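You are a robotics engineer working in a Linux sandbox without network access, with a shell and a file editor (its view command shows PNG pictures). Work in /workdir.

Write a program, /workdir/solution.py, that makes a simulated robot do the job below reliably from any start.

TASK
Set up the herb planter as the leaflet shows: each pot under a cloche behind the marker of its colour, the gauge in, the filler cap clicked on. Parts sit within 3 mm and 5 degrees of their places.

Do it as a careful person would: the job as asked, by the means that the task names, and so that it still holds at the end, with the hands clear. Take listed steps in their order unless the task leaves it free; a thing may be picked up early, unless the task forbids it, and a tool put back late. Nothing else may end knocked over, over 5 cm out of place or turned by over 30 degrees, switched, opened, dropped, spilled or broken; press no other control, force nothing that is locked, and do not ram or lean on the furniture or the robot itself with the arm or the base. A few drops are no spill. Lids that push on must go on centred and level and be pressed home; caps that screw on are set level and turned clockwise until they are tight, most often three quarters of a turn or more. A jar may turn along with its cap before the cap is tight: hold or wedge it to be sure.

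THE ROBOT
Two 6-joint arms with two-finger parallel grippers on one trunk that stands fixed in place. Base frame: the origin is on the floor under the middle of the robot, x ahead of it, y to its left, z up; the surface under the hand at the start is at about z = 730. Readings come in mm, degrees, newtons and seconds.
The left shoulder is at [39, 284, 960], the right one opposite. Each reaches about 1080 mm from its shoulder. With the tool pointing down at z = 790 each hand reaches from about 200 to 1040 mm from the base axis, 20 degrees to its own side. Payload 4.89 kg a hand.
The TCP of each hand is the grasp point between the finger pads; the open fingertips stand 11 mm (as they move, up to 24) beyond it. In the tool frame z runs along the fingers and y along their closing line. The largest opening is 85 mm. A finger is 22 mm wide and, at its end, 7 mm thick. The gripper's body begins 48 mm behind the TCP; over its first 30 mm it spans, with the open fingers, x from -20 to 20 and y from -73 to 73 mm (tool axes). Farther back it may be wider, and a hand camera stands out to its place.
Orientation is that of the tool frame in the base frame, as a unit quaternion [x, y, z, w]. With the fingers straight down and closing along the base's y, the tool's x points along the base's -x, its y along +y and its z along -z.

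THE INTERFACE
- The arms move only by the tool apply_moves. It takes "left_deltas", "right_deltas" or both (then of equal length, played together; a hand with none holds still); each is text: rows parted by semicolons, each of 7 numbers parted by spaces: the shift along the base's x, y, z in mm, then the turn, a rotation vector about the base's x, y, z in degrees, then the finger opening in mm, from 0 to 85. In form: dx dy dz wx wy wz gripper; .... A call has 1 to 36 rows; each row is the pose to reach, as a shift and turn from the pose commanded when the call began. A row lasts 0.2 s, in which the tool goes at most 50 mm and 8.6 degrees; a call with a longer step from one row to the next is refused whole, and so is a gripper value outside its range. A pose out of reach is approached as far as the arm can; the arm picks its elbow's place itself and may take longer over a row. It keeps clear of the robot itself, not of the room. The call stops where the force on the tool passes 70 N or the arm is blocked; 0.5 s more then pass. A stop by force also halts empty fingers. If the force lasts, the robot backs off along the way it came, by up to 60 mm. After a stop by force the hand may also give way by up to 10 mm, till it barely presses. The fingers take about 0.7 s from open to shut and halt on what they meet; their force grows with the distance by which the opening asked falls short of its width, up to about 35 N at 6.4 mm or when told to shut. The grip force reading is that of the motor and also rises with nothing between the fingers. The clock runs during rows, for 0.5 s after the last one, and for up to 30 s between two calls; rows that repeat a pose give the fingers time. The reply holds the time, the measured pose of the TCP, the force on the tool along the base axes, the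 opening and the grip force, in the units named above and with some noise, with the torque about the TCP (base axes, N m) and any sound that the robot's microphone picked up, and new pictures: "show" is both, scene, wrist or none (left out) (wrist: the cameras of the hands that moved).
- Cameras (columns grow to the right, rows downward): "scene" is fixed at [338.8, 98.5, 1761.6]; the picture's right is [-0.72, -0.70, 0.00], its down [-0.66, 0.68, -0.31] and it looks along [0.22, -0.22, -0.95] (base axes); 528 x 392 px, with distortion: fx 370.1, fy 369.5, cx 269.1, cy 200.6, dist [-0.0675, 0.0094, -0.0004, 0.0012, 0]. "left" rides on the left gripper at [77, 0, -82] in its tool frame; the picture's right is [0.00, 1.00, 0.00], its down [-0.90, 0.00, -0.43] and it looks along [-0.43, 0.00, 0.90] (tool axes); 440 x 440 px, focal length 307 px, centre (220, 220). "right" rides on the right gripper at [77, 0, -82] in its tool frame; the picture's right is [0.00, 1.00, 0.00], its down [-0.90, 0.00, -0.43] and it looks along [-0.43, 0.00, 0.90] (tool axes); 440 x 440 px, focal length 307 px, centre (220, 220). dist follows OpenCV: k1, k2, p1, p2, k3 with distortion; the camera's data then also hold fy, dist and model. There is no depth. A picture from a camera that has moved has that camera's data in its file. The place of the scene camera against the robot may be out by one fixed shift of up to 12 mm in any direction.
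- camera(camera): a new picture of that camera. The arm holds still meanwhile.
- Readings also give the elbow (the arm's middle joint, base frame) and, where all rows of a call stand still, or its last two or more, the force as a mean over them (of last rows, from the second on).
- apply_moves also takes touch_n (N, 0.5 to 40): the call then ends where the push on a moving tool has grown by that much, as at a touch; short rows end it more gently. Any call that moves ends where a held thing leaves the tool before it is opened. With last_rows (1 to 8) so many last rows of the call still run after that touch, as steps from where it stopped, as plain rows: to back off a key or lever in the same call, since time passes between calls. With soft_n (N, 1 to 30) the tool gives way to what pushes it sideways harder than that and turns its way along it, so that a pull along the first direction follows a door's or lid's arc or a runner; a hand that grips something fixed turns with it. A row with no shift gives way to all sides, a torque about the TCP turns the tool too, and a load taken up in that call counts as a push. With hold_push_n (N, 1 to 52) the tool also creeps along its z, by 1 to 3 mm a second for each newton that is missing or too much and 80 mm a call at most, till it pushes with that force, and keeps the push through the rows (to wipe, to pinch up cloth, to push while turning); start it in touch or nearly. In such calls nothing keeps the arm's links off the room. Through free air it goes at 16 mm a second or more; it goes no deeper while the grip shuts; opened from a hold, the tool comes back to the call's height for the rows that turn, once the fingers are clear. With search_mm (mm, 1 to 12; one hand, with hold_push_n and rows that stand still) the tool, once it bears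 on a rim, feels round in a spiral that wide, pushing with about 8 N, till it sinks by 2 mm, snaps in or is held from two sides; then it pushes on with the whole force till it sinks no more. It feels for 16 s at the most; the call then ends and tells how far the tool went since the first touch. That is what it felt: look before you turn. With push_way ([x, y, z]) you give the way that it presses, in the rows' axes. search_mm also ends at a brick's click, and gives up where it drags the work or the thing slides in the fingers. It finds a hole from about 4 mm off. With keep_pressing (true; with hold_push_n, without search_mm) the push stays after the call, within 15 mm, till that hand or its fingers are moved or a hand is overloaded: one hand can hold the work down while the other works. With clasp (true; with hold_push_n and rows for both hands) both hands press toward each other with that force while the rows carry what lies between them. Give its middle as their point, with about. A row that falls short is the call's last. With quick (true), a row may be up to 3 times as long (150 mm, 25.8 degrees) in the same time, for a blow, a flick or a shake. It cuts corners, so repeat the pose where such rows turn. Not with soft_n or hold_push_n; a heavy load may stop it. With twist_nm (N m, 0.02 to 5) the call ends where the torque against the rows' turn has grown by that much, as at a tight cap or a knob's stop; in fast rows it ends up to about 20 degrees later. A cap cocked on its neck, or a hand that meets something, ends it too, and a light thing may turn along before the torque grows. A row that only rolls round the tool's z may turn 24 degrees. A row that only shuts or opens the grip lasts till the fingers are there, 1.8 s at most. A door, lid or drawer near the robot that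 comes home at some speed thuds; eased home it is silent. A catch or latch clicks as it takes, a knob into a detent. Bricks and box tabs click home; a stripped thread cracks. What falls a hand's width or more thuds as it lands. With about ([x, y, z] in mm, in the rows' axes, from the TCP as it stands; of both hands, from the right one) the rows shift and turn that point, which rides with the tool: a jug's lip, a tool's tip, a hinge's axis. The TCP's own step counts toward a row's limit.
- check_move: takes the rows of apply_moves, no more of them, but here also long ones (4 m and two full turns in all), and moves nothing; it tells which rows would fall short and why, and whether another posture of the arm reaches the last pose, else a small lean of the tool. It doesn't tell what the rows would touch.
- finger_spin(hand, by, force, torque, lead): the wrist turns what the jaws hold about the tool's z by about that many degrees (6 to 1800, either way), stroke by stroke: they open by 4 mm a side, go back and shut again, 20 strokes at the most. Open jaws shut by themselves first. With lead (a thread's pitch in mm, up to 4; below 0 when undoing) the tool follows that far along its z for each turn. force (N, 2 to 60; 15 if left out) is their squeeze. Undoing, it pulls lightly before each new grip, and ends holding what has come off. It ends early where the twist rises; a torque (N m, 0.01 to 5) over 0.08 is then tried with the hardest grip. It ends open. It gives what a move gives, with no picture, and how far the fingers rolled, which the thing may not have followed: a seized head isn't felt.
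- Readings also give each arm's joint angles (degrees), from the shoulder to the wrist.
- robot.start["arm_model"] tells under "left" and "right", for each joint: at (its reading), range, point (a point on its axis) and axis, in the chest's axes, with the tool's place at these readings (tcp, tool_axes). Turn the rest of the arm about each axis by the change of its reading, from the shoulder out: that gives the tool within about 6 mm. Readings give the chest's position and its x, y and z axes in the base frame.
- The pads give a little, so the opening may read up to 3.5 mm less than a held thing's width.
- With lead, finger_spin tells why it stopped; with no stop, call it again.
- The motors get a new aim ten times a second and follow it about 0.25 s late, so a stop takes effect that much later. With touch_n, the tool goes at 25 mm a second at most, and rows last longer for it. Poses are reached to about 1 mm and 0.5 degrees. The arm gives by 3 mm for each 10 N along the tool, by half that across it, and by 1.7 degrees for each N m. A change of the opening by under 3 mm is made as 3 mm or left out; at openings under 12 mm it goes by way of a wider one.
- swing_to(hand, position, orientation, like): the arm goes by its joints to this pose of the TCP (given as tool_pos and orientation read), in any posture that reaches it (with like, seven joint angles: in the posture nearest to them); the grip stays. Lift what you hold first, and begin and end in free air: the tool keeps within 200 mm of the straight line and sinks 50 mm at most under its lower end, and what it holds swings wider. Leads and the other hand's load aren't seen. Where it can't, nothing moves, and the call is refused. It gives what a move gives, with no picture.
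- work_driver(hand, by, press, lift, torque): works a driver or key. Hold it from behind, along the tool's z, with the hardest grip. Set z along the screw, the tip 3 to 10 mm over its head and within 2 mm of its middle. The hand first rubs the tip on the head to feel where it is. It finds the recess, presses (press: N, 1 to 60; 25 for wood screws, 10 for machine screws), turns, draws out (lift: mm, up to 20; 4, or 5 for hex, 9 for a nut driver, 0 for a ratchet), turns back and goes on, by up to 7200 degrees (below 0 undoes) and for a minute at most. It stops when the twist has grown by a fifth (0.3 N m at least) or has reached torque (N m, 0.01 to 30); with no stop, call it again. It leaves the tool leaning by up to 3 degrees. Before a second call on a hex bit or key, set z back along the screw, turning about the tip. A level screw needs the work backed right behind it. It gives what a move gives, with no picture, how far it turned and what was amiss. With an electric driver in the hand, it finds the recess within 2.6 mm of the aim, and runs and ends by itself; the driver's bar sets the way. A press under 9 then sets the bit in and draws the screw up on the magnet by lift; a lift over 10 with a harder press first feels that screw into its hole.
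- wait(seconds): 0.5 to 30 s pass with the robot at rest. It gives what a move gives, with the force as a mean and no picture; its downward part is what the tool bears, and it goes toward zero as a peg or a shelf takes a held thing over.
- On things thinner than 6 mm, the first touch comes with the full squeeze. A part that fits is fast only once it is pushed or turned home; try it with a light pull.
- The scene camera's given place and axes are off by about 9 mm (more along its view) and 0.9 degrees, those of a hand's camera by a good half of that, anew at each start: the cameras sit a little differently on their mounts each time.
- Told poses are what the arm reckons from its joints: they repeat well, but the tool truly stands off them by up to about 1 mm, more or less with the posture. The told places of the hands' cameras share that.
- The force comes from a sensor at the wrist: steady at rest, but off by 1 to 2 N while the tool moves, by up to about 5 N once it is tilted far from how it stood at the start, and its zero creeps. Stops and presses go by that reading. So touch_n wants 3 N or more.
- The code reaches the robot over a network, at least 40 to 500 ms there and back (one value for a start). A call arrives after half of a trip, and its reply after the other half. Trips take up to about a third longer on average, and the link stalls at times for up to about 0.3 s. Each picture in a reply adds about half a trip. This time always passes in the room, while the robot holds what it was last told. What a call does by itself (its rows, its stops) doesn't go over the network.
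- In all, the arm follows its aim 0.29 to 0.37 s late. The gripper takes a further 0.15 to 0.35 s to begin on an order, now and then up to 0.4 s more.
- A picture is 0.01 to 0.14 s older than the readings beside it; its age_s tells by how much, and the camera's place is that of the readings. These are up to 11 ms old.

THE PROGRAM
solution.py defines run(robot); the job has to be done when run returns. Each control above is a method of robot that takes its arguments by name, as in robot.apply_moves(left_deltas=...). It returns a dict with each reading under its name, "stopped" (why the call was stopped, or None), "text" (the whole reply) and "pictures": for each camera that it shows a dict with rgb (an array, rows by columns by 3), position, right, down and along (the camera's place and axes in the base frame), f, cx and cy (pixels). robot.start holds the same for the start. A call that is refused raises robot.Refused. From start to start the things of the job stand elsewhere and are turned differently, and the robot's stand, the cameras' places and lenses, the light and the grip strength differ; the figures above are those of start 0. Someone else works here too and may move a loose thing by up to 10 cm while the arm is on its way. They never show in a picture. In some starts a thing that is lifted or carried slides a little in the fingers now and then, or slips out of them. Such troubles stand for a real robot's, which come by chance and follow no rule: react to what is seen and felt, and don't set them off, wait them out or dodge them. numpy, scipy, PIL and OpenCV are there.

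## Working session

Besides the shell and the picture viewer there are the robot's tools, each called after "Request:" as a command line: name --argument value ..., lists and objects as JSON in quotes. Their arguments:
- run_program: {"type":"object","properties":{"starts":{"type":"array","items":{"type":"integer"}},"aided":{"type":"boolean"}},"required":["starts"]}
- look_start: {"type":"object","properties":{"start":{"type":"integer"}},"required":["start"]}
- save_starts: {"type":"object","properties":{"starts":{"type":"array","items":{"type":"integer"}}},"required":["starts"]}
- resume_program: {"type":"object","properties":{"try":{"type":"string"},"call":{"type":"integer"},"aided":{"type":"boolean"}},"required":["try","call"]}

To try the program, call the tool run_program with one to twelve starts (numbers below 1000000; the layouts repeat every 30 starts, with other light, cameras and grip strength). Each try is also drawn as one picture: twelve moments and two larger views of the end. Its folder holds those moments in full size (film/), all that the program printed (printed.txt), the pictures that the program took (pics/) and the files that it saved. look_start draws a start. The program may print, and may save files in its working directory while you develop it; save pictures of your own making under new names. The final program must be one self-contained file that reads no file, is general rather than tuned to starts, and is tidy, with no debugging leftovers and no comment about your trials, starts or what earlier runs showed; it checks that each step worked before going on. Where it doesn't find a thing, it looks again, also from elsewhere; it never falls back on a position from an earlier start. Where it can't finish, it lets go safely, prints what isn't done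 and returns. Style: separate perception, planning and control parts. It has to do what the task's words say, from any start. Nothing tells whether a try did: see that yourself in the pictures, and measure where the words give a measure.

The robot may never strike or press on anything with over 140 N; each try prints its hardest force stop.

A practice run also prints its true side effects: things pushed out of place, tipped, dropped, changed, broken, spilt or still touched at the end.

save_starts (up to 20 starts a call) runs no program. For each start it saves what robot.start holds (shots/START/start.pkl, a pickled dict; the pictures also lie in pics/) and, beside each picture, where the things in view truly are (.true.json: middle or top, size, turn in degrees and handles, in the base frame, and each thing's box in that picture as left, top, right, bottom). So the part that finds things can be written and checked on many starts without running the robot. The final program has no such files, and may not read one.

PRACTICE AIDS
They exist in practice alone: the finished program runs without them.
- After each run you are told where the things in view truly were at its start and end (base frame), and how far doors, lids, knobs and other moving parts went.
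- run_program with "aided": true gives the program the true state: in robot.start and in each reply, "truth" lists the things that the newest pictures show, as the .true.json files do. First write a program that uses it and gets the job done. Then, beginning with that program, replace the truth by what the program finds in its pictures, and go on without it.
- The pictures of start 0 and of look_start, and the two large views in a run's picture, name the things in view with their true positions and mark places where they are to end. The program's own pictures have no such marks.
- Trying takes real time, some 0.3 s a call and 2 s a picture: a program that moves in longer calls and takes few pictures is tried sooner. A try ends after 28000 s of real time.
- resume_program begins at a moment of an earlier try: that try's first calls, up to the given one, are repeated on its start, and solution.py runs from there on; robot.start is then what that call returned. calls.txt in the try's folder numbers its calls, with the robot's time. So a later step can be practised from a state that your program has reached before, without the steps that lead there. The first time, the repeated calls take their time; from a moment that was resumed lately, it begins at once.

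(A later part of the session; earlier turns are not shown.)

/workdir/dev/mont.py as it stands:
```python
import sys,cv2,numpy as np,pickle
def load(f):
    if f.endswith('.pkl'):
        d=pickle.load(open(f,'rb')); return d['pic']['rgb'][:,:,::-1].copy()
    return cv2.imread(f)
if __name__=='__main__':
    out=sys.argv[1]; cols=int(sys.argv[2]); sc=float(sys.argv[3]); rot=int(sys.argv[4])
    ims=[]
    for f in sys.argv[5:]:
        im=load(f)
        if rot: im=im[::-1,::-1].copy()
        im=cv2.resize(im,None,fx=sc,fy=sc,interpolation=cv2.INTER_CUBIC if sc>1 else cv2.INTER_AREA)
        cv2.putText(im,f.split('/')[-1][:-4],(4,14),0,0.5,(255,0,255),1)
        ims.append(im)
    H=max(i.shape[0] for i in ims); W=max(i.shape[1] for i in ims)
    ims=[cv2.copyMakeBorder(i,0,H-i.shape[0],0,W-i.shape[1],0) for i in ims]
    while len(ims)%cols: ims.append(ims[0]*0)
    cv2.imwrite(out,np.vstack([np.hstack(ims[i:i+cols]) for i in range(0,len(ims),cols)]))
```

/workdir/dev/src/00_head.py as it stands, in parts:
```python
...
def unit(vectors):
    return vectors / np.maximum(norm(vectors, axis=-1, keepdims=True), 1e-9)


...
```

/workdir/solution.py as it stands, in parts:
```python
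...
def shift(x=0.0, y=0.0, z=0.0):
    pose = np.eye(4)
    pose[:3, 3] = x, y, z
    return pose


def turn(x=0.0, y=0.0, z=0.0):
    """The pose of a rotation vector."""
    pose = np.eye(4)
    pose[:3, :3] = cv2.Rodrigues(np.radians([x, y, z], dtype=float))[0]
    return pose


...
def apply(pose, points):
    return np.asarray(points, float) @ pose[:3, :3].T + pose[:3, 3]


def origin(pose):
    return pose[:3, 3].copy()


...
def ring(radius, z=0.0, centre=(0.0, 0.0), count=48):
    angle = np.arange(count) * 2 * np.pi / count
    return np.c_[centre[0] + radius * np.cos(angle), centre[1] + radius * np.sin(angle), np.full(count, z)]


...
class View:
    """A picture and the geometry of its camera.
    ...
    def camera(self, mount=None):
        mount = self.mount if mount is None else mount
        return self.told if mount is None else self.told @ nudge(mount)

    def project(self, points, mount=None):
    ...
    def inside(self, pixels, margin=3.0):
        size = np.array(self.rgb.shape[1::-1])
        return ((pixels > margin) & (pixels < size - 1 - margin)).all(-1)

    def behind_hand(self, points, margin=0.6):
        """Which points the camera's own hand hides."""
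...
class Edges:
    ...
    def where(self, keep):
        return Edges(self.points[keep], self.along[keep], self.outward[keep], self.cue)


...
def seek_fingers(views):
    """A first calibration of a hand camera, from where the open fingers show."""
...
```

View /tmp/a.png

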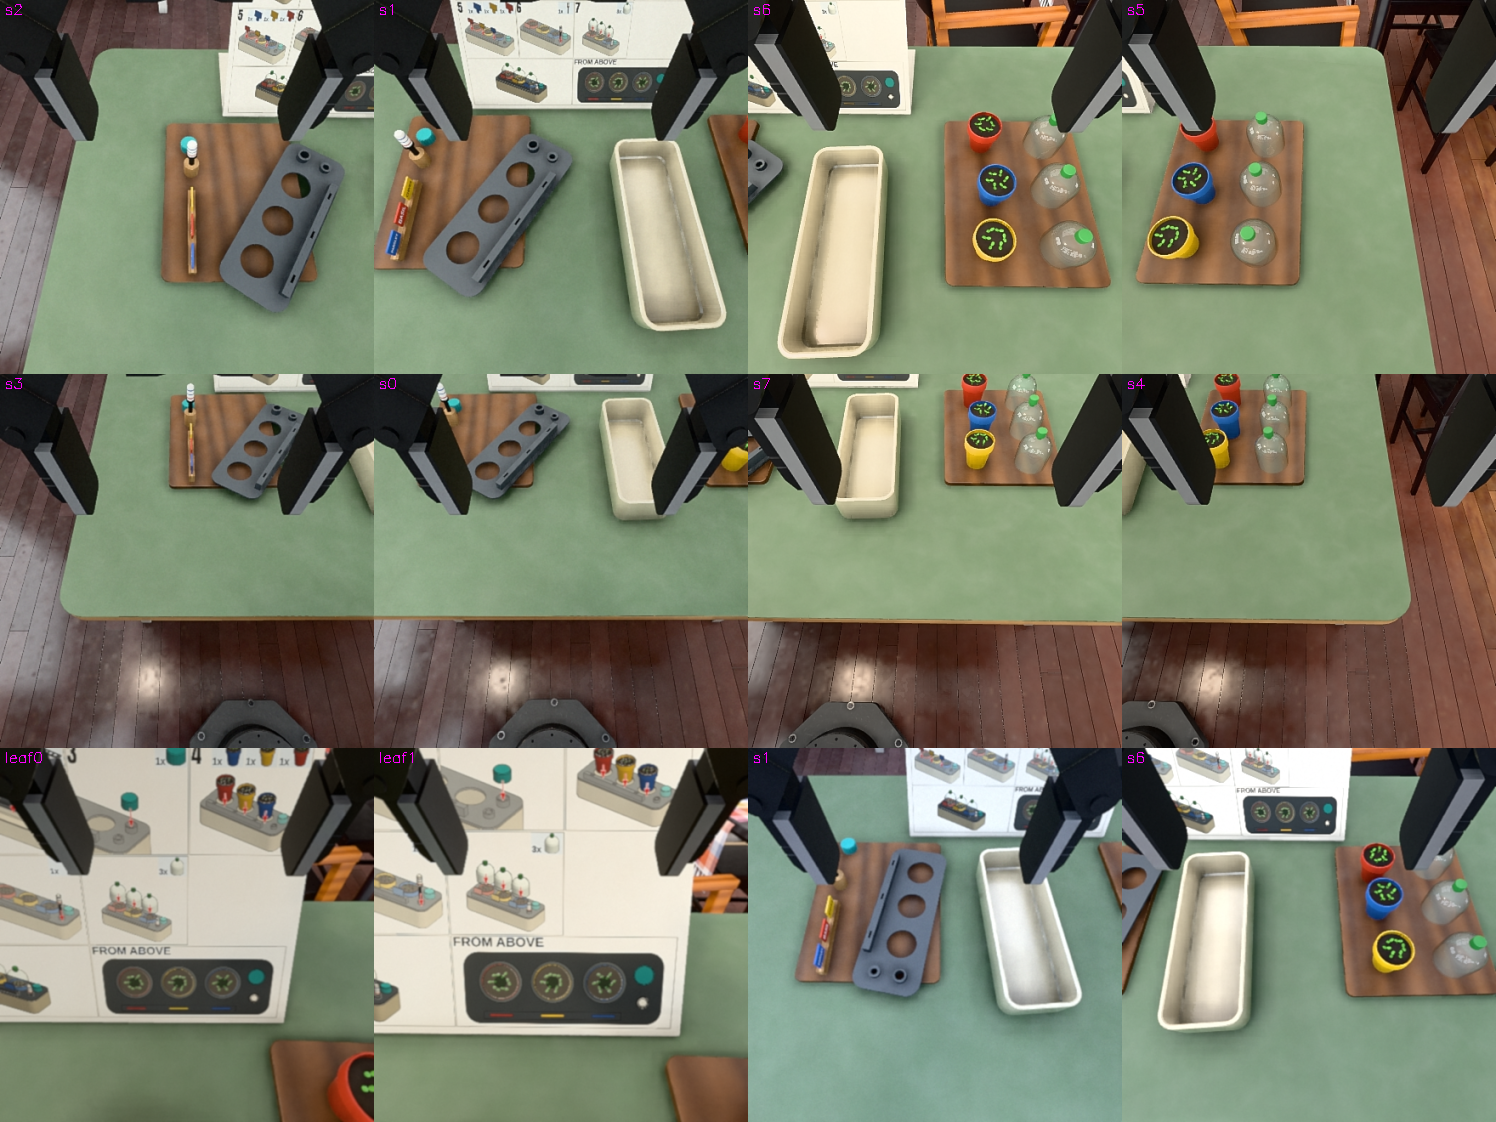

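```bash
cd /workdir; cat > dev/data.py <<'E'
import pickle,glob,json,sys,numpy as np,cv2
sys.path.insert(0,'/workdir')
from solution import *
def truth_pose(t):
    n=t['name']; T=shift(t['centre'][0],t['centre'][1],t['foot_top_z'][0])@turn(z=t['yaw'])
    if n=='planter deck': T=T@shift(z=11)
    return T
def load(f):
    d=pickle.load(open(f,'rb')); v=View(d['pic'],d['mount'].copy(),d['gap']); v.truth=d['truth']; v.file=f; v.side=d['side']; return v
def shot_views(k):
    st=pickle.load(open('/workdir/shots/%d/start.pkl'%k,'rb')); out=[]
    tr={}
    for f in glob.glob('/workdir/shots/%d/**/*.true.json'%k,recursive=True):
        j=json.load(open(f))
        for t in (j if isinstance(j,list) else j.get('things',[])): tr[(t['name'],tuple(t['centre']))]=t
    for s in ('left','right'):
        v=View(st['pictures'][s],np.zeros(6),85.2); seek_fingers([v]); v.truth=list(tr.values()); v.file='shot%d%s'%(k,s); v.side=s; out.append(v)
    return out
E
ls shots/0 shots/0/pics; head -c 600 shots/0/pics/000_left.true.json; cat > /tmp/t.py <<'E'
sys_path=__import__('sys').path.insert(0,'/workdir/dev')
from data import *
import collections
vs=[load(f) for f in sorted(glob.glob('/workdir/runs/012*/s[1256].pkl'))]
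for k in range(30): vs+=shot_views(k)
S=collections.defaultdict(list)
for v in vs:
    eye=origin(v.camera())
    def add(key,P):
        px=v.project(P); ok=v.inside(px)&~v.behind_hand(P,3)
        if ok.mean()<0.9: return
        c=v.rgb[px[ok,1].round().astype(int),px[ok,0].round().astype(int)]
        S[key].append(np.median(c,0))
    for t in v.truth:
        T=truth_pose(t); n=t['name']
        if 'pot' in n and 'board' not in n: add(n,apply(T,ring(26.5,53.5)))
        if 'cap' in n: add(n,apply(T,ring(7,16.6)))
        if 'cloche' in n: add(n,apply(T,ring(4,76)))
        if 'gauge' in n: add(n,apply(T,ring(3,85)))
        if 'marker' in n and abs(eye[1]-T[1,3])>80: add(n,apply(T,np.array([[x,0,z] for x in (-12,-6,0,6,12) for z in (19,26,33)])))
        if n=='planter deck': add(n,apply(T,np.array([[x,y,0] for x in (-54,22,-130) for y in (-20,0,20,40)])))
        if n=='planter trough':
            add('rim',apply(T,np.array([[x,y,58] for x in range(-100,101,20) for y in (-52,52)])))
            add('floor',apply(T,np.array([[x,y,58] for x in range(-100,101,20) for y in (-30,0,30)])))
            add('table',np.array([[T[0,3]-230,T[1,3]+y,730] for y in range(-50,51,10)]))
        if n=='herb pot board': add('wood',apply(T,np.array([[0,y,10] for y in range(-100,101,10)])))
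for k,c in S.items():
    c=np.array(c,np.float32); h=cv2.cvtColor(c[None]/255,cv2.COLOR_RGB2HSV)[0]; h[:,0]=np.where(h[:,0]>300,h[:,0]-360,h[:,0])
    q=lambda a:np.percentile(a,[0,5,50,95,100]).round(2)
    print('%-22s'%k,len(c),'H',q(h[:,0]).astype(int),'S',q(h[:,1]),'V',q(h[:,2]))
E
python3 /tmp/t.py
```

```text
shots/0:
pics
start.pkl

shots/0/pics:
000_left.json
000_left.png
000_left.true.json
000_right.json
000_right.png
000_right.true.json
000_scene.json
000_scene.png
000_scene.true.json
{"time_s": 0.0, "things": [{"name": "planter trough", "centre": [624.0, -266.0, 759.0], "size": [290.0, 110.0, 58.0], "yaw": -151.0, "tilt": 0, "foot_top_z": [730.0, 788.0]}, {"name": "planter deck", "centre": [645.0, 0.0, 753.0], "size": [290.0, 110.0, 27.0], "yaw": 0.0, "tilt": 0, "foot_top_z": [740.0, 767.0], "box": [0, 62, 104, 307]}, {"name": "red basil pot", "centre": [739.0, -476.0, 768.0], "size": [56.0, 56.0, 56.0], "yaw": -42.0, "tilt": 0, "foot_top_z": [740.0, 796.0]}, {"name": "red basil marker", "centre": [573.0, 122.0, 759.0], "size": [34.0, 3.0, 37.0], "yaw": 0.0, "tilt": 0, "fotable                  25 H [ 67  84 100 135 151] S [0.17 0.17 0.23 0.26 0.26] V [0.5  0.52 0.62 0.72 0.73]
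planter deck           21 H [137 168 202 213 248] S [0.02 0.03 0.07 0.15 0.25] V [0.36 0.4  0.45 0.54 0.58]
red basil marker       33 H [ 0  5  9 12 13] S [0.46 0.5  0.64 0.83 0.85] V [0.59 0.65 0.76 0.95 1.  ]
blue parsley marker    35 H [209 211 215 220 227] S [0.45 0.49 0.65 0.79 0.82] V [0.53 0.56 0.69 0.89 0.92]
filler cap             31 H [173 174 178 183 188] S [0.44 0.47 0.64 0.71 0.75] V [0.64 0.72 0.84 1.   1.  ]
yellow chives marker   30 H [43 44 46 50 54] S [0.62 0.64 0.82 0.88 0.93] V [0.66 0.66 0.86 0.99 1.  ]
water gauge            24 H [  0  33  60 186 206] S [0.   0.   0.03 0.1  0.13] V [0.84 0.88 0.98 1.   1.  ]
red basil pot          10 H [ 7  8 12 17 19] S [0.51 0.54 0.77 0.83 0.86] V [0.44 0.46 0.64 0.79 0.8 ]
cloche                 35 H [ 48 100 124 134 134] S [0.25 0.4  0.47 0.53 0.55] V [0.44 0.51 0.74 0.86 0.93]
yellow chives pot      22 H [30 31 45 50 51] S [0.49 0.51 0.72 0.83 0.9 ] V [0.3  0.44 0.84 1.   1.  ]
blue parsley pot       19 H [ -7 154 213 224 249] S [0.05 0.21 0.63 0.79 0.8 ] V [0.3  0.3  0.54 0.76 0.81]
wood                   14 H [16 20 25 28 29] S [0.34 0.38 0.52 0.6  0.68] V [0.32 0.34 0.45 0.54 0.54]
rim                    33 H [30 34 45 60 95] S [0.04 0.06 0.17 0.22 0.3 ] V [0.66 0.86 0.94 1.   1.  ]
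floor                  37 H [31 34 41 53 67] S [0.09 0.13 0.22 0.29 0.36] V [0.62 0.64 0.81 0.96 0.99]
```

```bash
cd /workdir; cat > /tmp/t.py <<'E'
sys_path=__import__('sys').path.insert(0,'/workdir/dev')
from data import *
import collections
groups=[]
for r in sorted(glob.glob('/workdir/runs/012*')):
    groups+=[[load(r+'/s%d.pkl'%k) for k in ks] for ks in (range(4),range(4,8))]
for k in range(30): groups+=[[v] for v in shot_views(k)]
S=collections.defaultdict(list); G=[]
for vs in groups:
  px=np.vstack([v.rgb[::3,::3].reshape(-1,3) for v in vs]); m=(px[:,1]>1.04*px[:,0])&(px[:,1]>1.04*px[:,2])&(px[:,1]>60)
  tab=np.median(px[m],0); gain=np.array([130,158,122])/tab; G.append(np.r_[tab,m.mean()])
  for v in vs:
    v.rgb=np.minimum(v.rgb*gain,255*gain.min())
    eye=origin(v.camera())
    def add(key,P):
        px=v.project(P); ok=v.inside(px)&~v.behind_hand(P,5)
        if ok.mean()<0.9: return
        c=v.rgb[px[ok,1].round().astype(int),px[ok,0].round().astype(int)]
        S[key].append(np.median(c,0))
    for t in v.truth:
        T=truth_pose(t); n=t['name']
        if 'pot' in n and 'board' not in n: add(n,apply(T,unit((eye-origin(T))*[1,1,0])*27+np.array([[0,0,z] for z in (44,46,48,50)])) if 0 else origin(T)+unit((eye-origin(T))*[1,1,0])*27+np.array([[0,0,z] for z in (44,46,48,50)]))
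        if 'cap' in n: add(n,apply(T,ring(7,16.6)))
        if 'cloche' in n: add(n,apply(T,ring(4,73)))
        if 'gauge' in n: add(n,apply(T,ring(3,85)))
        if 'marker' in n and abs(eye[1]-T[1,3])>80: add(n,apply(T,np.array([[x,0,z] for x in (-12,-6,0,6,12) for z in (19,26,33)])))
        if n=='planter deck': add(n,apply(T,np.array([[x,y,0] for x in (-54,22,-130) for y in (-20,0,20,40)])))
        if n=='planter trough':
            add('rim',apply(T,np.array([[x,y,58] for x in range(-100,101,20) for y in (-52,52)])))
            add('floor',apply(T,np.array([[x,y,58] for x in range(-100,101,20) for y in (-30,0,30)])))
            add('table',np.array([[T[0,3]-230,T[1,3]+y,730] for y in range(-50,51,10)]))
        if n=='herb pot board': add('wood',apply(T,np.array([[0,y,10] for y in range(-100,101,10)])))
print(np.percentile(G,[0,5,50,95,100],axis=0).round(2))
for k,c in S.items():
    c=np.array(c,np.float32); h=cv2.cvtColor(c[None]/255,cv2.COLOR_RGB2HSV)[0]; h[:,0]=np.where(h[:,0]>300,h[:,0]-360,h[:,0])
    q=lambda a:np.percentile(a,[0,5,50,95,100]).round(2)
    print('%-22s'%k,len(c),'H',q(h[:,0]).astype(int),'S',q(h[:,1]),'V',q(h[:,2]))
E
python3 /tmp/t.py
```

```text
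[[9.0000e+01 1.0600e+02 7.9000e+01 2.0000e-01]
 [1.0075e+02 1.2100e+02 9.2250e+01 3.0000e-01]
 [1.3000e+02 1.5250e+02 1.2000e+02 4.4000e-01]
 [1.6600e+02 1.9125e+02 1.4800e+02 6.2000e-01]
 [1.7900e+02 2.0200e+02 1.6200e+02 6.3000e-01]]
table                  35 H [102 103 106 108 114] S [0.21 0.21 0.22 0.23 0.24] V [0.55 0.6  0.64 0.69 0.7 ]
planter deck           22 H [172 175 183 194 198] S [0.06 0.08 0.1  0.11 0.12] V [0.41 0.41 0.45 0.49 0.5 ]
red basil marker       36 H [ 7  7 10 13 13] S [0.53 0.54 0.64 0.82 0.85] V [0.51 0.59 0.71 0.84 0.9 ]
blue parsley marker    37 H [208 210 213 221 227] S [0.49 0.5  0.64 0.8  0.82] V [0.54 0.55 0.68 0.81 0.84]
filler cap             25 H [171 174 177 180 180] S [0.37 0.47 0.63 0.69 0.74] V [0.43 0.73 0.81 0.91 0.93]
yellow chives marker   30 H [46 46 48 54 58] S [0.62 0.64 0.81 0.88 0.93] V [0.62 0.67 0.77 0.88 0.92]
water gauge            20 H [  0   0  86 167 180] S [0.   0.   0.03 0.07 0.11] V [0.76 0.77 0.92 1.05 1.05]
red basil pot          17 H [ 9  9 12 14 14] S [0.76 0.81 0.88 0.95 0.95] V [0.52 0.58 0.71 0.87 1.  ]
cloche                 42 H [110 118 126 127 129] S [0.39 0.42 0.5  0.55 0.64] V [0.54 0.63 0.78 0.83 0.85]
yellow chives pot      42 H [36 46 48 52 55] S [0.59 0.64 0.9  0.96 0.98] V [0.2  0.77 0.89 1.08 1.16]
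blue parsley pot       39 H [  2 209 211 213 214] S [0.24 0.75 0.82 0.88 0.9 ] V [0.39 0.52 0.69 0.81 0.92]
wood                   13 H [23 23 27 29 29] S [0.39 0.4  0.49 0.6  0.65] V [0.42 0.42 0.47 0.51 0.52]
rim                    31 H [46 47 57 65 65] S [0.02 0.05 0.13 0.17 0.22] V [0.69 0.83 0.97 1.18 1.24]
floor                  36 H [41 43 49 55 64] S [0.13 0.15 0.19 0.22 0.25] V [0.74 0.78 0.85 0.96 1.  ]
```

```bash
cd /workdir; python3 - <<'E'
import pickle,collections
c=collections.Counter()
for k in range(30):
    st=pickle.load(open('shots/%d/start.pkl'%k,'rb'))
    for s in ('left','right'):
        p=st['pictures'][s]; c[(tuple(sorted(p)),round(p['f']),p['cx'],p['cy'],p['rgb'].shape)]+=1
for k,v in c.items(): print(k,v)
print([k for k in st if k!='pictures'])
E
r=runs/008_start0; ls $r/*.pkl | xargs -n1 basename | tr '\n' ' '; python3 dev/mont.py /tmp/a.png 4 0.9 0 "$r/red basil marker_"{pre,grip,hover,done}.pkl $r/gauge_{pre,grip,hover,done}.pkl "$r/yellow chives pot_"{pre,grip,hover,done}.pkl $r/cloche_{pre,grip,hover,done}.pkl
```

```text
(('age_s', 'along', 'cx', 'cy', 'down', 'f', 'position', 'rgb', 'right'), 307, 220.0, 220.0, (440, 440, 3)) 60
['stopped', 'text', 'time', 'left_tool_pos', 'left_orientation', 'left_contact_force', 'left_torque', 'left_finger_gap', 'left_finger_force', 'left_joint angles', 'left_elbow', 'right_tool_pos', 'right_orientation', 'right_contact_force', 'right_torque', 'right_finger_gap', 'right_finger_force', 'right_joint angles', 'right_elbow', 'chest position', 'chest axes', 'arm_model']
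cap_at.pkl cap_done.pkl cap_down.pkl cap_grip.pkl cap_hover.pkl cap_over.pkl cap_pre.pkl cloche_at.pkl cloche_done.pkl cloche_down.pkl cloche_grip.pkl cloche_hover.pkl cloche_over.pkl cloche_pre.pkl final.pkl gauge_at.pkl gauge_done.pkl gauge_down.pkl gauge_grip.pkl gauge_hover.pkl gauge_over.pkl gauge_pre.pkl red basil marker_at.pkl red basil marker_done.pkl red basil marker_down.pkl red basil marker_grip.pkl red basil marker_hover.pkl red basil marker_over.pkl red basil marker_pre.pkl v001.pkl v002.pkl v003.pkl v025.pkl v026.pkl v027.pkl yellow chives pot_at.pkl yellow chives pot_done.pkl yellow chives pot_down.pkl yellow chives pot_grip.pkl yellow chives pot_hover.pkl yellow chives pot_over.pkl yellow chives pot_pre.pkl 
```

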